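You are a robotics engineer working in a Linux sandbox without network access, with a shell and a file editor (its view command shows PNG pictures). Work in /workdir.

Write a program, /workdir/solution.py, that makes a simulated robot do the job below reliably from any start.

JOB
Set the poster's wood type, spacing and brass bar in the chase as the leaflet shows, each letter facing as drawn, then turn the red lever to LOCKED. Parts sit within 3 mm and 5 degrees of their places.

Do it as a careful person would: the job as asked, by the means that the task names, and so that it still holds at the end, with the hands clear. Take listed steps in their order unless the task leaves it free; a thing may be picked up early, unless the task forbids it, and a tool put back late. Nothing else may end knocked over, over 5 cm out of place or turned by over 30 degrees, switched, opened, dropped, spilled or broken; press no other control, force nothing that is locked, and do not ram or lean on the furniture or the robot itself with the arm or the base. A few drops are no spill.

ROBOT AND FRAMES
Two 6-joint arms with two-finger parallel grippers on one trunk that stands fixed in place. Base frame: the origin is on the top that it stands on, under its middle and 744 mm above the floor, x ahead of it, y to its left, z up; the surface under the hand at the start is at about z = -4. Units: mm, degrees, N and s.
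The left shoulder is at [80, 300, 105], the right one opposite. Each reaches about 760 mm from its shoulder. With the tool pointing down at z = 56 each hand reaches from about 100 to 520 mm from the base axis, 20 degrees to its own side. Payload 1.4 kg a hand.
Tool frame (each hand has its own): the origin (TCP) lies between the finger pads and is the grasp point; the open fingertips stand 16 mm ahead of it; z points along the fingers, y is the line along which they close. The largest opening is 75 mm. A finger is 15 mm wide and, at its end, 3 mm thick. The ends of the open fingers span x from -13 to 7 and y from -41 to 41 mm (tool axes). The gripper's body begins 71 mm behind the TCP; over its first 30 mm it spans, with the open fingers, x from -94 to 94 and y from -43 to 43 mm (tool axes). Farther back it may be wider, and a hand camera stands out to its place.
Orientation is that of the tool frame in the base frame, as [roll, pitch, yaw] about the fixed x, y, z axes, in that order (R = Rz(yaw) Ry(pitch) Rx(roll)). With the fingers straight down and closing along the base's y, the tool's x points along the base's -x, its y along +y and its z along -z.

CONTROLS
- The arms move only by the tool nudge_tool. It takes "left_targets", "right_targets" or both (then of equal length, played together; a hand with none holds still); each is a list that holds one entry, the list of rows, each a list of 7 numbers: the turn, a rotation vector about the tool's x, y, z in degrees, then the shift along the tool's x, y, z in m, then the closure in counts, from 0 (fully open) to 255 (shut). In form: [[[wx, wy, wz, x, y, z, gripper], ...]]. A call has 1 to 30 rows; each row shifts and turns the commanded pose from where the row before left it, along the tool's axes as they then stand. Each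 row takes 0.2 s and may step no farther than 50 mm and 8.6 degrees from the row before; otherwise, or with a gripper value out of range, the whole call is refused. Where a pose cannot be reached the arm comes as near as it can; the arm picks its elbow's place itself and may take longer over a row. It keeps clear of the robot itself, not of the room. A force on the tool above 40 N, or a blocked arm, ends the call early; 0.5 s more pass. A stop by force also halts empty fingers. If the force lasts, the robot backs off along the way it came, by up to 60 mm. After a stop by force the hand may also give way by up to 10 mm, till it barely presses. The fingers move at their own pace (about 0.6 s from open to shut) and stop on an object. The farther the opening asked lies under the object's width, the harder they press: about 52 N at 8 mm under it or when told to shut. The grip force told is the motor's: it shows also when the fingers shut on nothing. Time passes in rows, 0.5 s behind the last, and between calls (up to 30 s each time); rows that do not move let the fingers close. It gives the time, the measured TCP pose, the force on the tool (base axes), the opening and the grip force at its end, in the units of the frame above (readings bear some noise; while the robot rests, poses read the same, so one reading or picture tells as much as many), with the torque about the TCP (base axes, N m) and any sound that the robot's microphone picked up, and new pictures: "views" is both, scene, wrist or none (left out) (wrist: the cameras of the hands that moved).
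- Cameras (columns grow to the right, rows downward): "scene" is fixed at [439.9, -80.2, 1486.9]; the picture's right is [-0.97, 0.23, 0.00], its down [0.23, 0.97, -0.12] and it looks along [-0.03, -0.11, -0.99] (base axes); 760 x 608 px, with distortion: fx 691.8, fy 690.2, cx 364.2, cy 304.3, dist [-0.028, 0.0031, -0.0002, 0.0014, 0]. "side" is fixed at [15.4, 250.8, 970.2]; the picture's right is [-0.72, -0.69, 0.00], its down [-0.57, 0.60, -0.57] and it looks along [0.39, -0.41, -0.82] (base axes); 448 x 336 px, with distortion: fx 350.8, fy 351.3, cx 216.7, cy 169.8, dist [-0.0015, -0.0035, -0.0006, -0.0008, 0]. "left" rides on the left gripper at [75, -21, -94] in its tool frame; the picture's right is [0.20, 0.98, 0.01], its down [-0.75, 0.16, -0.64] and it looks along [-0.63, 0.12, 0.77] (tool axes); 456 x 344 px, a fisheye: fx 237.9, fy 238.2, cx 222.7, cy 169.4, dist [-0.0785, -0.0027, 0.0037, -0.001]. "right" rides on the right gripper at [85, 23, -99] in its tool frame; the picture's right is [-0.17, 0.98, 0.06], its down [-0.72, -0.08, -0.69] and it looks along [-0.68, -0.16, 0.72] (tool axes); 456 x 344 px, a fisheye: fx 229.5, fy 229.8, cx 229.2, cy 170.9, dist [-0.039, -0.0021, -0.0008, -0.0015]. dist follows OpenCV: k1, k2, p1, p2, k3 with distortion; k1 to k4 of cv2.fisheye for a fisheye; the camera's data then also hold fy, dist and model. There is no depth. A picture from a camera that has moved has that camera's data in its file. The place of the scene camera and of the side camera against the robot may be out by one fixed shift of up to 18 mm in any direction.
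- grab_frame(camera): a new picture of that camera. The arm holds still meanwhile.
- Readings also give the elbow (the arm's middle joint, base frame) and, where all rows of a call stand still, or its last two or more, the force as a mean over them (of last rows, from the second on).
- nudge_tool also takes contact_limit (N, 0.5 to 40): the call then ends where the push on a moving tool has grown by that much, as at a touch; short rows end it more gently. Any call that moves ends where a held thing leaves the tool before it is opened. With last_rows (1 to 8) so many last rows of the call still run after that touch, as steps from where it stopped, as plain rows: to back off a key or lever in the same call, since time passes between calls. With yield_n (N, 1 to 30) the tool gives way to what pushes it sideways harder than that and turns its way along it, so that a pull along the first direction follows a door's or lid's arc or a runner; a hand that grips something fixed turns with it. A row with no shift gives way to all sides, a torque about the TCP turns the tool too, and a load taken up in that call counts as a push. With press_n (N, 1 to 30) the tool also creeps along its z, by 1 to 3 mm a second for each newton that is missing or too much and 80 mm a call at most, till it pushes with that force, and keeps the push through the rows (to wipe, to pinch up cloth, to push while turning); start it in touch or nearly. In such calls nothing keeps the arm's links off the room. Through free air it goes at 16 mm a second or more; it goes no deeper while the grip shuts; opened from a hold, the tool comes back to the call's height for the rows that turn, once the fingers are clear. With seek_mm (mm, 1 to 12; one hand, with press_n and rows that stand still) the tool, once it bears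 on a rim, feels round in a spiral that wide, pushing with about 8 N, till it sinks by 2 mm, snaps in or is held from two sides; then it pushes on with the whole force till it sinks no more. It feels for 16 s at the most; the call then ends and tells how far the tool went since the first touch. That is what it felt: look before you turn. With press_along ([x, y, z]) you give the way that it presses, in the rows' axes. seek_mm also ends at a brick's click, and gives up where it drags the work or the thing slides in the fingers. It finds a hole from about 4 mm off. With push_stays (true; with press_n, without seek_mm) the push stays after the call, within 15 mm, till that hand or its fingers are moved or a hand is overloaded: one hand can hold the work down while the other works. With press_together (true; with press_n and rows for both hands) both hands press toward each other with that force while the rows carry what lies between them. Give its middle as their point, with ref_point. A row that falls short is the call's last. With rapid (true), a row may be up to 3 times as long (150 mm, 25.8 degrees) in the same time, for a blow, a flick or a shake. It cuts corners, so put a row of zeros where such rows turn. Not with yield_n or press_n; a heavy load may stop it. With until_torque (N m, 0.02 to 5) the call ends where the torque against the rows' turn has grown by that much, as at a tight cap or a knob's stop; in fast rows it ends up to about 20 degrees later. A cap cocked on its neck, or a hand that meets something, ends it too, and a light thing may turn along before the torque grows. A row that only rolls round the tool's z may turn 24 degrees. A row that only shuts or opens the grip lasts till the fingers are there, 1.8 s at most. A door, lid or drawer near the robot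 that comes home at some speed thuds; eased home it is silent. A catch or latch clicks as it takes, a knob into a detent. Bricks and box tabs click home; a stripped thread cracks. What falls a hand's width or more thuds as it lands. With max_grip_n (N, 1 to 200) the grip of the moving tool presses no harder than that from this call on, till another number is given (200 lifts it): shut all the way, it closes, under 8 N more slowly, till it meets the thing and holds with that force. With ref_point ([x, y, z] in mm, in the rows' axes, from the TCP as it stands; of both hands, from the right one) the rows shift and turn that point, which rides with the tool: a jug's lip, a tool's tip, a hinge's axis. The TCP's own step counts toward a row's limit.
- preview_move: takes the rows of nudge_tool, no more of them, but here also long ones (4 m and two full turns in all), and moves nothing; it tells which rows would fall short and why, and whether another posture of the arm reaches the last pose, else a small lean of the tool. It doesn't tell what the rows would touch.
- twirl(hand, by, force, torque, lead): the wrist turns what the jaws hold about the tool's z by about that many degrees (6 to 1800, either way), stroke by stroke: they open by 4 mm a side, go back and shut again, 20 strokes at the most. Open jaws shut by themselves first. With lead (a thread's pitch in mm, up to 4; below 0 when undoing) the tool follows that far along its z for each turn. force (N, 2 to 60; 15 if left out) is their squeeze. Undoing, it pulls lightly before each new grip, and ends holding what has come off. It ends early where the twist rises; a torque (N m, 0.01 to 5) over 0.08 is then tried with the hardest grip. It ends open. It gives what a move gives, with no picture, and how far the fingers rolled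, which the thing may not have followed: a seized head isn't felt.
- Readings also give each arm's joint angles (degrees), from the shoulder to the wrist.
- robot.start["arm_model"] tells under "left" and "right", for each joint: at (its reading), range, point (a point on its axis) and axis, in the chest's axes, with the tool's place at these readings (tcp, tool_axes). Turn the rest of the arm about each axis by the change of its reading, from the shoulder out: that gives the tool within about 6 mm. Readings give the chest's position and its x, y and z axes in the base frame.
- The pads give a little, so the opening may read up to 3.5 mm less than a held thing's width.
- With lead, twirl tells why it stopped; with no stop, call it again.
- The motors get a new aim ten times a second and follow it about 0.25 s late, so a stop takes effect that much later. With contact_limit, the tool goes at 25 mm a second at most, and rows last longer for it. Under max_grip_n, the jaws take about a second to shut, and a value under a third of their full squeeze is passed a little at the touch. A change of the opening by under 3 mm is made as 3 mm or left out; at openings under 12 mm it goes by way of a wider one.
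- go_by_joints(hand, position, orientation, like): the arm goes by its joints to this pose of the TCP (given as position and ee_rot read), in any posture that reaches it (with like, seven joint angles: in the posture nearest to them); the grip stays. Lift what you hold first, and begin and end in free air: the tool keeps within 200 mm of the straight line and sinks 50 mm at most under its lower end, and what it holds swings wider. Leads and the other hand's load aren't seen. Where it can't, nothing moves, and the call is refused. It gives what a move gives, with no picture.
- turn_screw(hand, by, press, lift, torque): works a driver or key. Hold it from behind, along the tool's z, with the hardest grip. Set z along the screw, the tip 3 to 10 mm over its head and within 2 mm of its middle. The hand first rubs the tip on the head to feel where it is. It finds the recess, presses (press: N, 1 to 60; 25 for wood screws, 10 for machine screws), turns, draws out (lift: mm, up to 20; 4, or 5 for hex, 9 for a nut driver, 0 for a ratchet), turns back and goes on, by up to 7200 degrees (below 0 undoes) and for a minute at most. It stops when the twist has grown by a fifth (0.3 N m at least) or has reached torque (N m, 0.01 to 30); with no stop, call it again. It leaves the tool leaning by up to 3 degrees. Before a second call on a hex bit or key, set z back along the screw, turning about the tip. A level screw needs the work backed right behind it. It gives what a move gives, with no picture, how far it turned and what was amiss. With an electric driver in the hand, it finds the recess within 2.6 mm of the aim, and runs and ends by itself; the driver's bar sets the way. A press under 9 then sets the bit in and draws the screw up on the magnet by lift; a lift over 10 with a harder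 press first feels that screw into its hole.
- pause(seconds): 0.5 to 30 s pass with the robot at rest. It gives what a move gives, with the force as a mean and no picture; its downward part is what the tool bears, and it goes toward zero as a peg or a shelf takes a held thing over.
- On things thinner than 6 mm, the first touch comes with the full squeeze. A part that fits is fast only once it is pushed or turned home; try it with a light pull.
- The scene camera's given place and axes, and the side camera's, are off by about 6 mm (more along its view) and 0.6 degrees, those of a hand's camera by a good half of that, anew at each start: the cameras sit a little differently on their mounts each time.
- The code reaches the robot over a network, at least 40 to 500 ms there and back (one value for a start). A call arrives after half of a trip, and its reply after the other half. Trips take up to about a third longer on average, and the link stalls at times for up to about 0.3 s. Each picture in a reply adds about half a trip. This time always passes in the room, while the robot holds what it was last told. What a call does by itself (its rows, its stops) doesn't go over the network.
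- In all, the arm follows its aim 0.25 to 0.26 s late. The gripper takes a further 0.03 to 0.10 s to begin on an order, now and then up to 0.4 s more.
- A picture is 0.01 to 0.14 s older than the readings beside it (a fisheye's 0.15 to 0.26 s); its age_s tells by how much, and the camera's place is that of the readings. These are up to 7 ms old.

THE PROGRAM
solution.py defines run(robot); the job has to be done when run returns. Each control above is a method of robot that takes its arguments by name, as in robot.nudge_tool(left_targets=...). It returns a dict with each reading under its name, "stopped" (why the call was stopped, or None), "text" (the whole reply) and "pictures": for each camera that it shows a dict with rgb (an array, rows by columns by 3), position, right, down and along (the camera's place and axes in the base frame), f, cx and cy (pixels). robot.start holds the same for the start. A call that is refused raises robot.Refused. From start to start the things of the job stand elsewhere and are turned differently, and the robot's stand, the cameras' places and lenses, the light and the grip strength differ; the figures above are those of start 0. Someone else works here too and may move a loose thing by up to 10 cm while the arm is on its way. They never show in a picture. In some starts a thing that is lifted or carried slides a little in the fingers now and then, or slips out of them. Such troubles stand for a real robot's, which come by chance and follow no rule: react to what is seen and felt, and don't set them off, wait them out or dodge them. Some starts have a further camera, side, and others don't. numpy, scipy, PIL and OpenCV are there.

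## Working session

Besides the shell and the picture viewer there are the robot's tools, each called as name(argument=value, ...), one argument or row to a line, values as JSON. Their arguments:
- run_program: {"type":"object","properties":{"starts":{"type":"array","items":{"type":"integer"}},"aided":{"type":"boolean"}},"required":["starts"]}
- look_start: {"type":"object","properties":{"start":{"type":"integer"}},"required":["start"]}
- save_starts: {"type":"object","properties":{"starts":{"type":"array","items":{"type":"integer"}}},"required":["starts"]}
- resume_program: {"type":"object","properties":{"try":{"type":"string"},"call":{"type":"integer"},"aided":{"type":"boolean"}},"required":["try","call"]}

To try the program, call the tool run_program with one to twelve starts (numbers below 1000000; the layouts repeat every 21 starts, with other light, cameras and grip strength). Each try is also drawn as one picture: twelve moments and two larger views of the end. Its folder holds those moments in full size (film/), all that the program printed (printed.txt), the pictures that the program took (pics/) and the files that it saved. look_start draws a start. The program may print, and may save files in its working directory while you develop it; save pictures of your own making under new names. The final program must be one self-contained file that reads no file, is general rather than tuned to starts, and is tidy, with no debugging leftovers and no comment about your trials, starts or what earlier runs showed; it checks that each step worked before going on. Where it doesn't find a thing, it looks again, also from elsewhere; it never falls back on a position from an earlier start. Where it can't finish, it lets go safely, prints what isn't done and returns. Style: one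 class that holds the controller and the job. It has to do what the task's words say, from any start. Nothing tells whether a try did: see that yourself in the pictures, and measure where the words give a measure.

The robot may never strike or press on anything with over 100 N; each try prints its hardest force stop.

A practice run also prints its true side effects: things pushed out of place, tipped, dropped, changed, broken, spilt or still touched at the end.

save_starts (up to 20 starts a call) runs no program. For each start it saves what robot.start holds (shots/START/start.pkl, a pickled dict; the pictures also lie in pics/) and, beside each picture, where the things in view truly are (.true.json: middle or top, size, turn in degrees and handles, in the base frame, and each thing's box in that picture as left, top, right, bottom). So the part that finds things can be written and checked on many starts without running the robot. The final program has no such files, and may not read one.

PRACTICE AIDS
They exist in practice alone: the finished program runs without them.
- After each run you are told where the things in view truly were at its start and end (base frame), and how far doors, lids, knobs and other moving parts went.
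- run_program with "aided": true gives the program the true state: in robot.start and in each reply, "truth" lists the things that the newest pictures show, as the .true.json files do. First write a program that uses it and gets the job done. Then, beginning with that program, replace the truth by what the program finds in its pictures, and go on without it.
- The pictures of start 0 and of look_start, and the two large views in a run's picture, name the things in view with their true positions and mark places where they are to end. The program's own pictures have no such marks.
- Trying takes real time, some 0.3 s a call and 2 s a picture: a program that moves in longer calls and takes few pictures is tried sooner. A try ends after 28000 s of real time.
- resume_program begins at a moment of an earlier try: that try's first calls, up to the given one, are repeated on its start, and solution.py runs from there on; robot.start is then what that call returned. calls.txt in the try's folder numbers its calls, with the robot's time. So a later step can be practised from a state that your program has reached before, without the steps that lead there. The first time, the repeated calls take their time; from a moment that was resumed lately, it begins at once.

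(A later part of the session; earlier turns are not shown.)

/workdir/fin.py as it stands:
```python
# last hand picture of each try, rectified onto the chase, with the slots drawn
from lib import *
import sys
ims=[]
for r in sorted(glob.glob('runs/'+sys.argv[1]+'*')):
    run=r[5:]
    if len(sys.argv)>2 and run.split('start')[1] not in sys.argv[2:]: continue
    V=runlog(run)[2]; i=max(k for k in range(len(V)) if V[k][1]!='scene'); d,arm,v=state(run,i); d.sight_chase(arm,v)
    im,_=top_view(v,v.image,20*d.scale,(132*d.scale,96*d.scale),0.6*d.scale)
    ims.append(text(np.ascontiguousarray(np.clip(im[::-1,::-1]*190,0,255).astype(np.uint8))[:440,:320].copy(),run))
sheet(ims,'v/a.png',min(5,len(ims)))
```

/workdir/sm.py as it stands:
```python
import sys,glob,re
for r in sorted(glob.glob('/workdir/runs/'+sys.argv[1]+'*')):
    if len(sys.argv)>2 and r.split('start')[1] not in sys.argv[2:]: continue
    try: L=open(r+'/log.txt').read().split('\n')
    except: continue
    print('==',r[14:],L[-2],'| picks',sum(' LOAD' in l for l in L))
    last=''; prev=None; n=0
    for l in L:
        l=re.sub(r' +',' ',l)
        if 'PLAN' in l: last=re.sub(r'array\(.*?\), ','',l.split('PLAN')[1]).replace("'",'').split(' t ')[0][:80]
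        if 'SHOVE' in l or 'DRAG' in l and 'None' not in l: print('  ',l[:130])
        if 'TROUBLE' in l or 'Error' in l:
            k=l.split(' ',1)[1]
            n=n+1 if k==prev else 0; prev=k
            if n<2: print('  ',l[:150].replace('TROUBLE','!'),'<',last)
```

run_program(
  starts=[21,27,31,23,24,25,28,29,30],
)

```text
start 21: the program ran to its end; ended at 1111 s after 683 calls; force stops 0; side effects: none; picture: runs/020_start21/film.png
truly, at the start (base frame, mm): poster letter p middle [569.0, -585.0, 8.0], turned -178.0 degrees; poster letter r middle [349.0, 126.0, 8.0], turned -49.0 degrees; poster letter i middle [199.0, -48.0, 8.0], turned 46.0 degrees; poster letter n middle [587.0, -511.0, 8.0], turned -57.0 degrees; poster letter t middle [326.0, -387.0, 8.0], turned 172.0 degrees; narrow spacing block middle [466.0, 90.0, 4.0], turned 88.0 degrees; reglet strip middle [376.0, -614.0, 4.0], turned -130.0 degrees; poster letter f middle [301.0, 171.0, 8.0], turned 124.0 degrees; poster letter a middle [303.0, -45.0, 8.0], turned -178.0 degrees; poster letter i middle [141.0, -281.0, 8.0], turned -63.0 degrees; poster letter r middle [128.0, -483.0, 8.0], turned 111.0 degrees; wide spacing block middle [126.0, -18.0, 4.0], turned 0.0 degrees; reglet strip middle [380.0, -496.0, 4.0], turned 178.0 degrees; poster letter m middle [264.0, -391.0, 8.0], turned -76.0 degrees; poster letter a middle [220.0, -712.0, 8.0], turned 159.0 degrees; poster letter y middle [222.0, 56.0, 8.0], turned -136.0 degrees
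truly, at the end (base frame, mm): poster letter p middle [463.0, -295.0, 14.0], turned -84.0 degrees; poster letter r middle [395.0, -220.0, 14.0], turned -84.0 degrees; poster letter i middle [457.0, -240.0, 14.0], turned -84.0 degrees; poster letter n middle [455.0, -214.0, 14.0], turned 96.0 degrees; poster letter t middle [451.0, -181.0, 14.0], turned -84.0 degrees; narrow spacing block middle [448.0, -155.0, 9.0], turned -84.0 degrees; reglet strip middle [367.0, -236.0, 9.0], turned 96.0 degrees; poster letter f middle [404.0, -302.0, 14.0], turned -84.0 degrees; poster letter a middle [401.0, -271.0, 14.0], turned -84.0 degrees; poster letter i middle [398.0, -244.0, 14.0], turned 96.0 degrees; poster letter r middle [460.0, -264.0, 14.0], turned -84.0 degrees; wide spacing block middle [391.0, -177.0, 9.0], turned 96.0 degrees; reglet strip middle [426.0, -231.0, 9.0], turned -84.0 degrees; poster letter m middle [344.0, -299.0, 14.0], turned -84.0 degrees; poster letter a middle [339.0, -257.0, 14.0], turned -84.0 degrees; poster letter y middle [336.0, -221.0, 14.0], turned -84.0 degrees

start 27: the program ran to its end; ended at 1468 s after 968 calls; force stops 0; side effects: none; picture: runs/020_start27/film.png
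truly, at the start (base frame, mm): poster letter p middle [100.0, 172.0, 10.0], turned 147.0 degrees; poster letter r middle [273.0, 59.0, 10.0], turned 38.0 degrees; poster letter i middle [210.0, -317.0, 10.0], turned -29.0 degrees; poster letter n middle [258.0, -555.0, 10.0], turned 43.0 degrees; poster letter t middle [103.0, 98.0, 10.0], turned 53.0 degrees; narrow spacing block middle [123.0, -123.0, 5.0], turned -176.0 degrees; reglet strip middle [423.0, 98.0, 5.0], turned -87.0 degrees; poster letter f middle [359.0, -310.0, 10.0], turned -79.0 degrees; poster letter a middle [402.0, 233.0, 10.0], turned 170.0 degrees; poster letter i middle [94.0, -67.0, 10.0], turned -56.0 degrees; poster letter r middle [296.0, -386.0, 10.0], turned 150.0 degrees; wide spacing block middle [203.0, 245.0, 5.0], turned -108.0 degrees; reglet strip middle [144.0, -571.0, 5.0], turned -86.0 degrees; poster letter m middle [155.0, -297.0, 10.0], turned -3.0 degrees; poster letter a middle [318.0, -522.0, 10.0], turned 148.0 degrees; poster letter y middle [345.0, 4.0, 10.0], turned 88.0 degrees
truly, at the end (base frame, mm): poster letter p middle [422.0, -229.0, 15.0], turned -91.0 degrees; poster letter r middle [423.0, -198.0, 15.0], turned -91.0 degrees; poster letter i middle [423.0, -173.0, 15.0], turned 89.0 degrees; poster letter n middle [424.0, -147.0, 15.0], turned -91.0 degrees; poster letter t middle [424.0, -114.0, 15.0], turned -91.0 degrees; narrow spacing block middle [425.0, -89.0, 11.0], turned -91.0 degrees; reglet strip middle [394.0, -161.0, 11.0], turned 89.0 degrees; poster letter f middle [363.0, -229.0, 15.0], turned -91.0 degrees; poster letter a middle [304.0, -177.0, 15.0], turned -91.0 degrees; poster letter i middle [364.0, -171.0, 15.0], turned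 -91.0 degrees; poster letter r middle [364.0, -147.0, 15.0], turned -91.0 degrees; wide spacing block middle [365.0, -105.0, 11.0], turned 89.0 degrees; reglet strip middle [334.0, -160.0, 11.0], turned 89.0 degrees; poster letter m middle [303.0, -219.0, 15.0], turned -91.0 degrees; poster letter a middle [363.0, -198.0, 15.0], turned -91.0 degrees; poster letter y middle [305.0, -141.0, 15.0], turned -91.0 degrees

start 31: the program ran to its end; ended at 1340 s after 795 calls; force stops 0; side effects: none; picture: runs/020_start31/film.png
truly, at the start (base frame, mm): poster letter p middle [325.0, -252.0, 5.0], turned -179.0 degrees; poster letter r middle [392.0, 475.0, 5.0], turned -51.0 degrees; poster letter i middle [391.0, -55.0, 5.0], turned 111.0 degrees; poster letter n middle [143.0, 276.0, 5.0], turned -123.0 degrees; poster letter t middle [270.0, 500.0, 5.0], turned -144.0 degrees; narrow spacing block middle [320.0, -40.0, 1.0], turned -180.0 degrees; reglet strip middle [197.0, -91.0, 1.0], turned 114.0 degrees; poster letter f middle [461.0, 586.0, 5.0], turned -49.0 degrees; poster letter a middle [373.0, -121.0, 5.0], turned -163.0 degrees; poster letter i middle [494.0, 324.0, 5.0], turned -3.0 degrees; poster letter r middle [296.0, 378.0, 5.0], turned -140.0 degrees; wide spacing block middle [432.0, 62.0, 1.0], turned 141.0 degrees; reglet strip middle [85.0, 100.0, 1.0], turned 1.0 degrees; poster letter m middle [138.0, -130.0, 5.0], turned 138.0 degrees; poster letter a middle [366.0, 397.0, 5.0], turned 106.0 degrees; poster letter y middle [79.0, -76.0, 5.0], turned -27.0 degrees
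truly, at the end (base frame, mm): poster letter p middle [405.0, 144.0, 10.0], turned -95.0 degrees; poster letter r middle [356.0, 224.0, 10.0], turned -95.0 degrees; poster letter i middle [409.0, 196.0, 10.0], turned -95.0 degrees; poster letter n middle [411.0, 220.0, 10.0], turned 85.0 degrees; poster letter t middle [414.0, 251.0, 10.0], turned -95.0 degrees; narrow spacing block middle [416.0, 274.0, 6.0], turned 85.0 degrees; reglet strip middle [327.0, 213.0, 6.0], turned -95.0 degrees; poster letter f middle [349.0, 146.0, 10.0], turned -95.0 degrees; poster letter a middle [298.0, 199.0, 10.0], turned -95.0 degrees; poster letter i middle [354.0, 201.0, 10.0], turned 85.0 degrees; poster letter r middle [407.0, 173.0, 10.0], turned -95.0 degrees; wide spacing block middle [359.0, 263.0, 6.0], turned -95.0 degrees; reglet strip middle [382.0, 208.0, 6.0], turned -95.0 degrees; poster letter m middle [294.0, 160.0, 10.0], turned -95.0 degrees; poster letter a middle [352.0, 176.0, 10.0], turned -95.0 degrees; poster letter y middle [301.0, 233.0, 10.0], turned -95.0 degrees

start 23: the program ran to its end; ended at 1196 s after 857 calls; force stops 0; side effects: none; picture: runs/020_start23/film.png
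truly, at the start (base frame, mm): poster letter p middle [366.0, -21.0, 3.0], turned -17.0 degrees; poster letter r middle [254.0, -19.0, 3.0], turned 5.0 degrees; poster letter i middle [149.0, 443.0, 3.0], turned 165.0 degrees; poster letter n middle [82.0, -42.0, 3.0], turned 162.0 degrees; poster letter t middle [440.0, 325.0, 3.0], turned -166.0 degrees; narrow spacing block middle [425.0, 64.0, -1.0], turned -137.0 degrees; reglet strip middle [447.0, 439.0, -1.0], turned -90.0 degrees; poster letter f middle [127.0, 192.0, 3.0], turned -110.0 degrees; poster letter a middle [305.0, -265.0, 3.0], turned 49.0 degrees; poster letter i middle [320.0, 327.0, 3.0], turned 178.0 degrees; poster letter r middle [499.0, 410.0, 3.0], turned -179.0 degrees; wide spacing block middle [341.0, 54.0, -1.0], turned 166.0 degrees; reglet strip middle [218.0, -139.0, -1.0], turned -151.0 degrees; poster letter m middle [336.0, 430.0, 3.0], turned 10.0 degrees; poster letter a middle [249.0, 47.0, 3.0], turned -125.0 degrees; poster letter y middle [305.0, 544.0, 3.0], turned 133.0 degrees
truly, at the end (base frame, mm): poster letter p middle [407.0, 136.0, 8.0], turned -93.0 degrees; poster letter r middle [408.0, 164.0, 8.0], turned -93.0 degrees; poster letter i middle [356.0, 190.0, 8.0], turned -93.0 degrees; poster letter n middle [411.0, 209.0, 8.0], turned 87.0 degrees; poster letter t middle [412.0, 239.0, 8.0], turned -93.0 degrees; narrow spacing block middle [413.0, 261.0, 4.0], turned 87.0 degrees; reglet strip middle [383.0, 197.0, 4.0], turned 87.0 degrees; poster letter f middle [354.0, 137.0, 8.0], turned -93.0 degrees; poster letter a middle [303.0, 186.0, 8.0], turned -93.0 degrees; poster letter i middle [410.0, 186.0, 8.0], turned 87.0 degrees; poster letter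 r middle [357.0, 212.0, 8.0], turned -93.0 degrees; wide spacing block middle [359.0, 249.0, 4.0], turned -93.0 degrees; reglet strip middle [330.0, 200.0, 4.0], turned 87.0 degrees; poster letter m middle [301.0, 149.0, 8.0], turned -93.0 degrees; poster letter a middle [355.0, 165.0, 8.0], turned -93.0 degrees; poster letter y middle [304.0, 218.0, 8.0], turned -93.0 degrees

start 24: the program ran to its end; ended at 1366 s after 808 calls; force stops 0; side effects: none; picture: runs/020_start24/film.png
truly, at the start (base frame, mm): poster letter p middle [327.0, 50.0, 10.0], turned -123.0 degrees; poster letter r middle [245.0, -391.0, 10.0], turned -173.0 degrees; poster letter i middle [347.0, -24.0, 10.0], turned 101.0 degrees; poster letter n middle [394.0, -682.0, 10.0], turned 35.0 degrees; poster letter t middle [314.0, 172.0, 10.0], turned -19.0 degrees; narrow spacing block middle [86.0, -495.0, 5.0], turned -48.0 degrees; reglet strip middle [227.0, -16.0, 5.0], turned 102.0 degrees; poster letter f middle [160.0, -150.0, 10.0], turned -73.0 degrees; poster letter a middle [384.0, -592.0, 10.0], turned -46.0 degrees; poster letter i middle [203.0, -554.0, 10.0], turned -33.0 degrees; poster letter r middle [343.0, -496.0, 10.0], turned -100.0 degrees; wide spacing block middle [431.0, 43.0, 5.0], turned 160.0 degrees; reglet strip middle [447.0, -494.0, 5.0], turned 90.0 degrees; poster letter m middle [378.0, -389.0, 10.0], turned -119.0 degrees; poster letter a middle [410.0, 137.0, 10.0], turned -151.0 degrees; poster letter y middle [103.0, 57.0, 10.0], turned 163.0 degrees
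truly, at the end (base frame, mm): poster letter p middle [467.0, -261.0, 15.0], turned -83.0 degrees; poster letter r middle [464.0, -231.0, 15.0], turned -83.0 degrees; poster letter i middle [461.0, -206.0, 15.0], turned -83.0 degrees; poster letter n middle [458.0, -181.0, 15.0], turned -83.0 degrees; poster letter t middle [454.0, -148.0, 15.0], turned -83.0 degrees; narrow spacing block middle [339.0, -165.0, 10.0], turned 97.0 degrees; reglet strip middle [431.0, -199.0, 10.0], turned -83.0 degrees; poster letter f middle [410.0, -270.0, 15.0], turned -83.0 degrees; poster letter a middle [346.0, -226.0, 15.0], turned -83.0 degrees; poster letter i middle [403.0, -213.0, 15.0], turned 97.0 degrees; poster letter r middle [400.0, -189.0, 15.0], turned -83.0 degrees; wide spacing block middle [395.0, -148.0, 10.0], turned -83.0 degrees; reglet strip middle [373.0, -205.0, 10.0], turned -83.0 degrees; poster letter m middle [350.0, -267.0, 15.0], turned -83.0 degrees; poster letter a middle [406.0, -239.0, 15.0], turned -83.0 degrees; poster letter y middle [342.0, -191.0, 15.0], turned -83.0 degrees

start 25: the program ran to its end; ended at 1621 s after 1399 calls; force stops 0; side effects: none; picture: runs/020_start25/film.png
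truly, at the start (base frame, mm): poster letter p middle [184.0, -107.0, 2.0], turned 44.0 degrees; poster letter r middle [120.0, -447.0, 2.0], turned 87.0 degrees; poster letter i middle [151.0, 105.0, 2.0], turned -137.0 degrees; poster letter n middle [301.0, -719.0, 2.0], turned -141.0 degrees; poster letter t middle [372.0, 59.0, 2.0], turned -180.0 degrees; narrow spacing block middle [164.0, -518.0, -2.0], turned -164.0 degrees; reglet strip middle [450.0, -62.0, -2.0], turned -98.0 degrees; poster letter f middle [117.0, -217.0, 2.0], turned -23.0 degrees; poster letter a middle [240.0, -461.0, 2.0], turned 80.0 degrees; poster letter i middle [367.0, 169.0, 2.0], turned -130.0 degrees; poster letter r middle [275.0, -110.0, 2.0], turned 44.0 degrees; wide spacing block middle [132.0, -598.0, -2.0], turned 34.0 degrees; reglet strip middle [353.0, -492.0, -2.0], turned 3.0 degrees; poster letter m middle [348.0, -436.0, 2.0], turned 16.0 degrees; poster letter a middle [127.0, -364.0, 2.0], turned 22.0 degrees; poster letter y middle [260.0, -396.0, 2.0], turned -80.0 degrees
truly, at the end (base frame, mm): poster letter p middle [416.0, -320.0, 7.0], turned -86.0 degrees; poster letter r middle [360.0, -254.0, 7.0], turned -86.0 degrees; poster letter i middle [413.0, -272.0, 7.0], turned 94.0 degrees; poster letter n middle [412.0, -250.0, 7.0], turned 94.0 degrees; poster letter t middle [410.0, -221.0, 7.0], turned -86.0 degrees; narrow spacing block middle [408.0, -199.0, 3.0], turned 94.0 degrees; reglet strip middle [336.0, -268.0, 3.0], turned 94.0 degrees; poster letter f middle [365.0, -325.0, 7.0], turned -86.0 degrees; poster letter a middle [363.0, -298.0, 7.0], turned -86.0 degrees; poster letter i middle [362.0, -275.0, 7.0], turned 94.0 degrees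; poster letter r middle [414.0, -293.0, 7.0], turned -86.0 degrees; wide spacing block middle [358.0, -217.0, 3.0], turned -86.0 degrees; reglet strip middle [387.0, -264.0, 3.0], turned -86.0 degrees; poster letter m middle [313.0, -320.0, 7.0], turned -86.0 degrees; poster letter a middle [311.0, -284.0, 7.0], turned -86.0 degrees; poster letter y middle [309.0, -253.0, 7.0], turned -86.0 degrees

start 28: the program ran to its end; ended at 1241 s after 711 calls; force stops 0; side effects: none; picture: runs/020_start28/film.png
truly, at the start (base frame, mm): poster letter p middle [141.0, -169.0, 12.0], turned 53.0 degrees; poster letter r middle [184.0, -22.0, 12.0], turned 50.0 degrees; poster letter i middle [615.0, -470.0, 12.0], turned -123.0 degrees; poster letter n middle [425.0, 39.0, 12.0], turned 159.0 degrees; poster letter t middle [132.0, -631.0, 12.0], turned 69.0 degrees; narrow spacing block middle [394.0, -507.0, 7.0], turned 98.0 degrees; reglet strip middle [121.0, 144.0, 7.0], turned 89.0 degrees; poster letter f middle [356.0, 26.0, 12.0], turned -111.0 degrees; poster letter a middle [203.0, -461.0, 12.0], turned 95.0 degrees; poster letter i middle [244.0, -92.0, 12.0], turned 55.0 degrees; poster letter r middle [274.0, -614.0, 12.0], turned 65.0 degrees; wide spacing block middle [207.0, -390.0, 7.0], turned -35.0 degrees; reglet strip middle [290.0, -439.0, 7.0], turned 114.0 degrees; poster letter m middle [504.0, -538.0, 12.0], turned 33.0 degrees; poster letter a middle [365.0, 131.0, 12.0], turned -10.0 degrees; poster letter y middle [386.0, -43.0, 12.0], turned -147.0 degrees
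truly, at the end (base frame, mm): poster letter p middle [443.0, -280.0, 17.0], turned -80.0 degrees; poster letter r middle [438.0, -250.0, 17.0], turned -80.0 degrees; poster letter i middle [378.0, -237.0, 17.0], turned 100.0 degrees; poster letter n middle [429.0, -203.0, 17.0], turned -80.0 degrees; poster letter t middle [424.0, -172.0, 17.0], turned -80.0 degrees; narrow spacing block middle [313.0, -195.0, 13.0], turned -80.0 degrees; reglet strip middle [349.0, -232.0, 13.0], turned -80.0 degrees; poster letter f middle [388.0, -291.0, 17.0], turned -80.0 degrees; poster letter a middle [382.0, -262.0, 17.0], turned -80.0 degrees; poster letter i middle [434.0, -227.0, 17.0], turned -80.0 degrees; poster letter r middle [374.0, -214.0, 17.0], turned -80.0 degrees; wide spacing block middle [367.0, -175.0, 13.0], turned 100.0 degrees; reglet strip middle [404.0, -222.0, 13.0], turned -80.0 degrees; poster letter m middle [331.0, -292.0, 17.0], turned -80.0 degrees; poster letter a middle [324.0, -253.0, 17.0], turned -80.0 degrees; poster letter y middle [318.0, -220.0, 17.0], turned -80.0 degrees

start 29: the program ran to its end; ended at 1844 s after 1038 calls; force stops 0; side effects: none; picture: runs/020_start29/film.png
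truly, at the start (base frame, mm): poster letter p middle [307.0, 252.0, 6.0], turned 27.0 degrees; poster letter r middle [214.0, -129.0, 6.0], turned -139.0 degrees; poster letter i middle [459.0, -114.0, 6.0], turned -78.0 degrees; poster letter n middle [87.0, 31.0, 6.0], turned 16.0 degrees; poster letter t middle [145.0, 232.0, 6.0], turned 120.0 degrees; narrow spacing block middle [172.0, -17.0, 2.0], turned 50.0 degrees; reglet strip middle [396.0, 321.0, 2.0], turned 154.0 degrees; poster letter f middle [484.0, 120.0, 6.0], turned -5.0 degrees; poster letter a middle [127.0, -181.0, 6.0], turned 157.0 degrees; poster letter i middle [167.0, 134.0, 6.0], turned 35.0 degrees; poster letter r middle [259.0, 382.0, 6.0], turned 34.0 degrees; wide spacing block middle [387.0, 454.0, 2.0], turned 117.0 degrees; reglet strip middle [222.0, -373.0, 2.0], turned -175.0 degrees; poster letter m middle [212.0, -215.0, 6.0], turned 154.0 degrees; poster letter a middle [379.0, -68.0, 6.0], turned -35.0 degrees; poster letter y middle [278.0, -114.0, 6.0], turned -17.0 degrees
truly, at the end (base frame, mm): poster letter p middle [414.0, 48.0, 10.0], turned -92.0 degrees; poster letter r middle [365.0, 119.0, 10.0], turned -92.0 degrees; poster letter i middle [364.0, 98.0, 10.0], turned -92.0 degrees; poster letter n middle [416.0, 118.0, 10.0], turned -92.0 degrees; poster letter t middle [417.0, 147.0, 10.0], turned -92.0 degrees; narrow spacing block middle [418.0, 169.0, 6.0], turned -92.0 degrees; reglet strip middle [390.0, 107.0, 6.0], turned -92.0 degrees; poster letter f middle [363.0, 47.0, 10.0], turned -92.0 degrees; poster letter a middle [312.0, 93.0, 10.0], turned -92.0 degrees; poster letter i middle [416.0, 96.0, 10.0], turned -92.0 degrees; poster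 letter r middle [415.0, 75.0, 10.0], turned -92.0 degrees; wide spacing block middle [366.0, 156.0, 6.0], turned -92.0 degrees; reglet strip middle [338.0, 107.0, 6.0], turned -92.0 degrees; poster letter m middle [311.0, 57.0, 10.0], turned -92.0 degrees; poster letter a middle [363.0, 74.0, 10.0], turned -92.0 degrees; poster letter y middle [313.0, 125.0, 10.0], turned -92.0 degrees

start 30: the program ran to its end; ended at 1332 s after 680 calls; force stops 0; side effects: none; picture: runs/020_start30/film.png
truly, at the start (base frame, mm): poster letter p middle [413.0, -517.0, 6.0], turned 54.0 degrees; poster letter r middle [365.0, -64.0, 6.0], turned 36.0 degrees; poster letter i middle [210.0, 51.0, 6.0], turned -179.0 degrees; poster letter n middle [260.0, -447.0, 6.0], turned 122.0 degrees; poster letter t middle [415.0, -602.0, 6.0], turned 113.0 degrees; narrow spacing block middle [471.0, -353.0, 2.0], turned 0.0 degrees; reglet strip middle [345.0, 60.0, 2.0], turned -37.0 degrees; poster letter f middle [353.0, -376.0, 6.0], turned -1.0 degrees; poster letter a middle [332.0, 173.0, 6.0], turned -4.0 degrees; poster letter i middle [158.0, -271.0, 6.0], turned -71.0 degrees; poster letter r middle [247.0, -50.0, 6.0], turned 105.0 degrees; wide spacing block middle [339.0, -493.0, 2.0], turned -81.0 degrees; reglet strip middle [309.0, -683.0, 2.0], turned -84.0 degrees; poster letter m middle [179.0, -607.0, 6.0], turned -42.0 degrees; poster letter a middle [115.0, 22.0, 6.0], turned 99.0 degrees; poster letter y middle [85.0, -555.0, 6.0], turned 136.0 degrees
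truly, at the end (base frame, mm): poster letter p middle [442.0, -283.0, 11.0], turned -85.0 degrees; poster letter r middle [440.0, -253.0, 11.0], turned -85.0 degrees; poster letter i middle [381.0, -234.0, 11.0], turned 95.0 degrees; poster letter n middle [435.0, -205.0, 11.0], turned 95.0 degrees; poster letter t middle [433.0, -174.0, 11.0], turned -85.0 degrees; narrow spacing block middle [431.0, -150.0, 7.0], turned 95.0 degrees; reglet strip middle [408.0, -222.0, 7.0], turned 95.0 degrees; poster letter f middle [386.0, -290.0, 11.0], turned -85.0 degrees; poster letter a middle [325.0, -246.0, 11.0], turned -85.0 degrees; poster letter i middle [438.0, -230.0, 11.0], turned 95.0 degrees; poster letter r middle [379.0, -211.0, 11.0], turned -85.0 degrees; wide spacing block middle [376.0, -171.0, 7.0], turned 95.0 degrees; reglet strip middle [352.0, -227.0, 7.0], turned 95.0 degrees; poster letter m middle [329.0, -285.0, 11.0], turned -85.0 degrees; poster letter a middle [383.0, -260.0, 11.0], turned -85.0 degrees; poster letter y middle [322.0, -212.0, 11.0], turned -85.0 degrees
```

```bash
cd /workdir && export OMP_NUM_THREADS=1 && mkdir -p old && cp -r src old/src_020 && cp solution.py old/solution_020.py && python3 sm.py 020; python3 fin.py 020; wc -l src/*.py
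```

```text
== 020_start21 683 time 1303 in calls 1109 sim 1111.0 | picks 20
   109 DRAG N (201.1 -294.7 6.6 y116.2 t0.0) ('right', 3, -12, 36, '(141.1 -279.7 6.6 y116.2 t0.0)') 1.6s
   122 ! the N does not lie as it seemed to <  N (141.2 -277.1 6.6 y116.2 t0.0) (right, 2, 0, 20, 2.8, False) 0.2s
   319 SHOVE I (-214.9 -20.8 6.6 y112.3 t0.0) ('right', array([ 76.08, 14.78, -58.4 ]), '(-225.3 4.9 13.7 y89.2 t23.7)', array([ 24.6
== 020_start23 857 time 1366 in calls 1175 sim 1196.4 | picks 23
   137 ! the I does not go down <  I (-5.1 126.0 5.9 y-0.1 t0.0) (left, 0, 0, 0, 0.0, False) 0.3s
   190 ! the P is not where it was <  P (57.3 -217.1 5.9 y-14.0 t0.0) (left, 0, 0, 0, 0.0, False) 0.2s
   511 ! the reglet does not lie as it seemed to <  reglet (-64.0 -329.3 1.9 y31.9 t0.0) (left, 0, 0, 0, 0.0, False) 1.3s
== 020_start24 808 time 1520 in calls 1338 sim 1365.8 | picks 25
   699 ! stopped in row 6 (right hand): the held thing left the tool; the commanded pose is now the measured one <  bar (-81.8 -484.3 2.1 y105.1 t0.0) (right, 2, 0, 10, 1.5, False) 0.1s
   708 ! the bar does not lie as it seemed to <  bar (-81.1 -487.6 2.1 y105.6 t0.0) (right, 2, 0, 10, 1.5, False) 0.1s
   729 ! the bar does not go down <  bar (-82.6 -503.1 2.1 y105.7 t0.0) (right, 2, 0, 10, 4.3, False) 0.1s
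== 020_start25 1399 time 1746 in calls 1463 sim 1621.4 | picks 20
   275 SHOVE F (-202.8 52.3 5.7 y-23.0 t0.0) ('left', array([ 46. , -534.82, -58.08]), '(-197.4 10.8 15.9 y-115.8 t35.5)', array([-3.
   352 SHOVE F (-229.3 93.9 5.7 y25.8 t0.0) ('left', array([ 18.34, -494.02, -57.84]), '(-193.2 74.4 14.4 y-17.1 t23.8)', array([-64.
   444 SHOVE F (-265.4 94.2 5.7 y34.8 t0.0) None 33.1s
   810 ! the F cannot be taken <  F (-265.4 94.2 5.7 y34.8 t0.0) None 22.9s
   861 SHOVE F (-265.4 94.2 5.7 y34.2 t0.0) ('right', array([-17.71, 105.31, -57.68]), '(-294.2 86.1 14.6 y-175.9 t13.4)', array([62.
   868 ! the right arm fell short <  F (-265.4 94.2 5.7 y34.2 t0.0) None 23.1s
   949 SHOVE F (-266.7 93.2 5.7 y34.8 t0.0) ('right', array([-18.98, 104.3 , -57.67]), '(-298.2 88.3 15.4 y160.3 t29.2)', array([65.1
   1237 SHOVE A (-196.8 -94.7 5.7 y19.9 t0.0) ('right', array([ 56.15, -81.6 , -58.54]), '(-193.1 -43.5 13.8 y-100.5 t35.1)', array([
== 020_start27 968 time 1626 in calls 1406 sim 1467.7 | picks 22
   289 ! the F is not where it was <  F (39.7 -148.8 6.6 y-75.8 t0.0) (right, 0, 0, 0, 0.0, False) 0.4s
   469 ! stopped in row 6 (left hand): the held thing left the tool; the commanded pose is now the measured one <  wide (-125.1 398.7 2.1 y70.9 t0.0) (left, 0, 0, 20, 2.8, False) 34.7s
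== 020_start28 711 time 1432 in calls 1243 sim 1241.1 | picks 23
   297 DRAG I (254.0 -271.7 6.3 y51.0 t0.0) ('right', 3, 12, 36, '(194.0 -256.7 6.3 y51.0 t0.0)') 1.0s
   312 ! the I does not lie as it seemed to <  I (195.8 -254.0 6.3 y51.0 t0.0) (right, 3, 0, 28, 4.7, (0.0 -175.0 6.3 y-0.0 t0
   630 ! the bar does not go down <  bar (84.8 -394.3 2.0 y17.7 t0.0) (right, 2, 0, -10, 1.9, False) 0.1s
== 020_start29 1038 time 1787 in calls 1587 sim 1843.5 | picks 20
   139 ! the N is not where it was <  N (-237.0 -84.3 5.7 y15.6 t0.0) (left, 2, 0, 20, 2.8, False) 10.1s
   144 ! the N does not lie as it seemed to <  N (-107.2 -240.1 5.7 y39.2 t0.0) (left, 0, 0, 0, 0.0, False) 0.7s
   650 ! something is in the right hand's way <  A (-191.2 -293.4 5.7 y158.7 t0.0) (right, 2, 0, -10, 1.0, (-50.0 -150.0 5.7 y-1
== 020_start30 680 time 1424 in calls 1241 sim 1332.2 | picks 21
   185 ! the P is not where it was <  P (47.6 -292.2 6.3 y49.3 t0.0) (right, 0, 0, 0, 0.0, False) 0.1s
== 020_start31 795 time 1525 in calls 1268 sim 1339.5 | picks 22
   94 SHOVE N (-175.3 45.7 6.2 y61.1 t0.0) ('left', array([ 95.98, -52.28, -61.98]), '(-166.8 82.1 12.8 y97.6 t36.6)', array([ -2.28,
   229 ! the P does not lie as it seemed to <  P (112.7 379.3 6.2 y-43.3 t0.0) (left, 1, 0, 10, 2.4, (-50.0 -175.0 6.2 y-150.0
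   442 ! the I does not lie as it seemed to <  I (168.8 124.3 6.2 y-177.5 t0.0) (left, 2, 0, 10, 1.0, False) 0.2s
   98 src/p0_head.py
  199 src/p1_geometry.py
  127 src/p2_edges.py
   28 src/p3_cards.py
  289 src/p4_parts.py
  506 src/p5_class.py
  581 src/p6_job.py
    3 src/p9_tail.py
 1831 total
```

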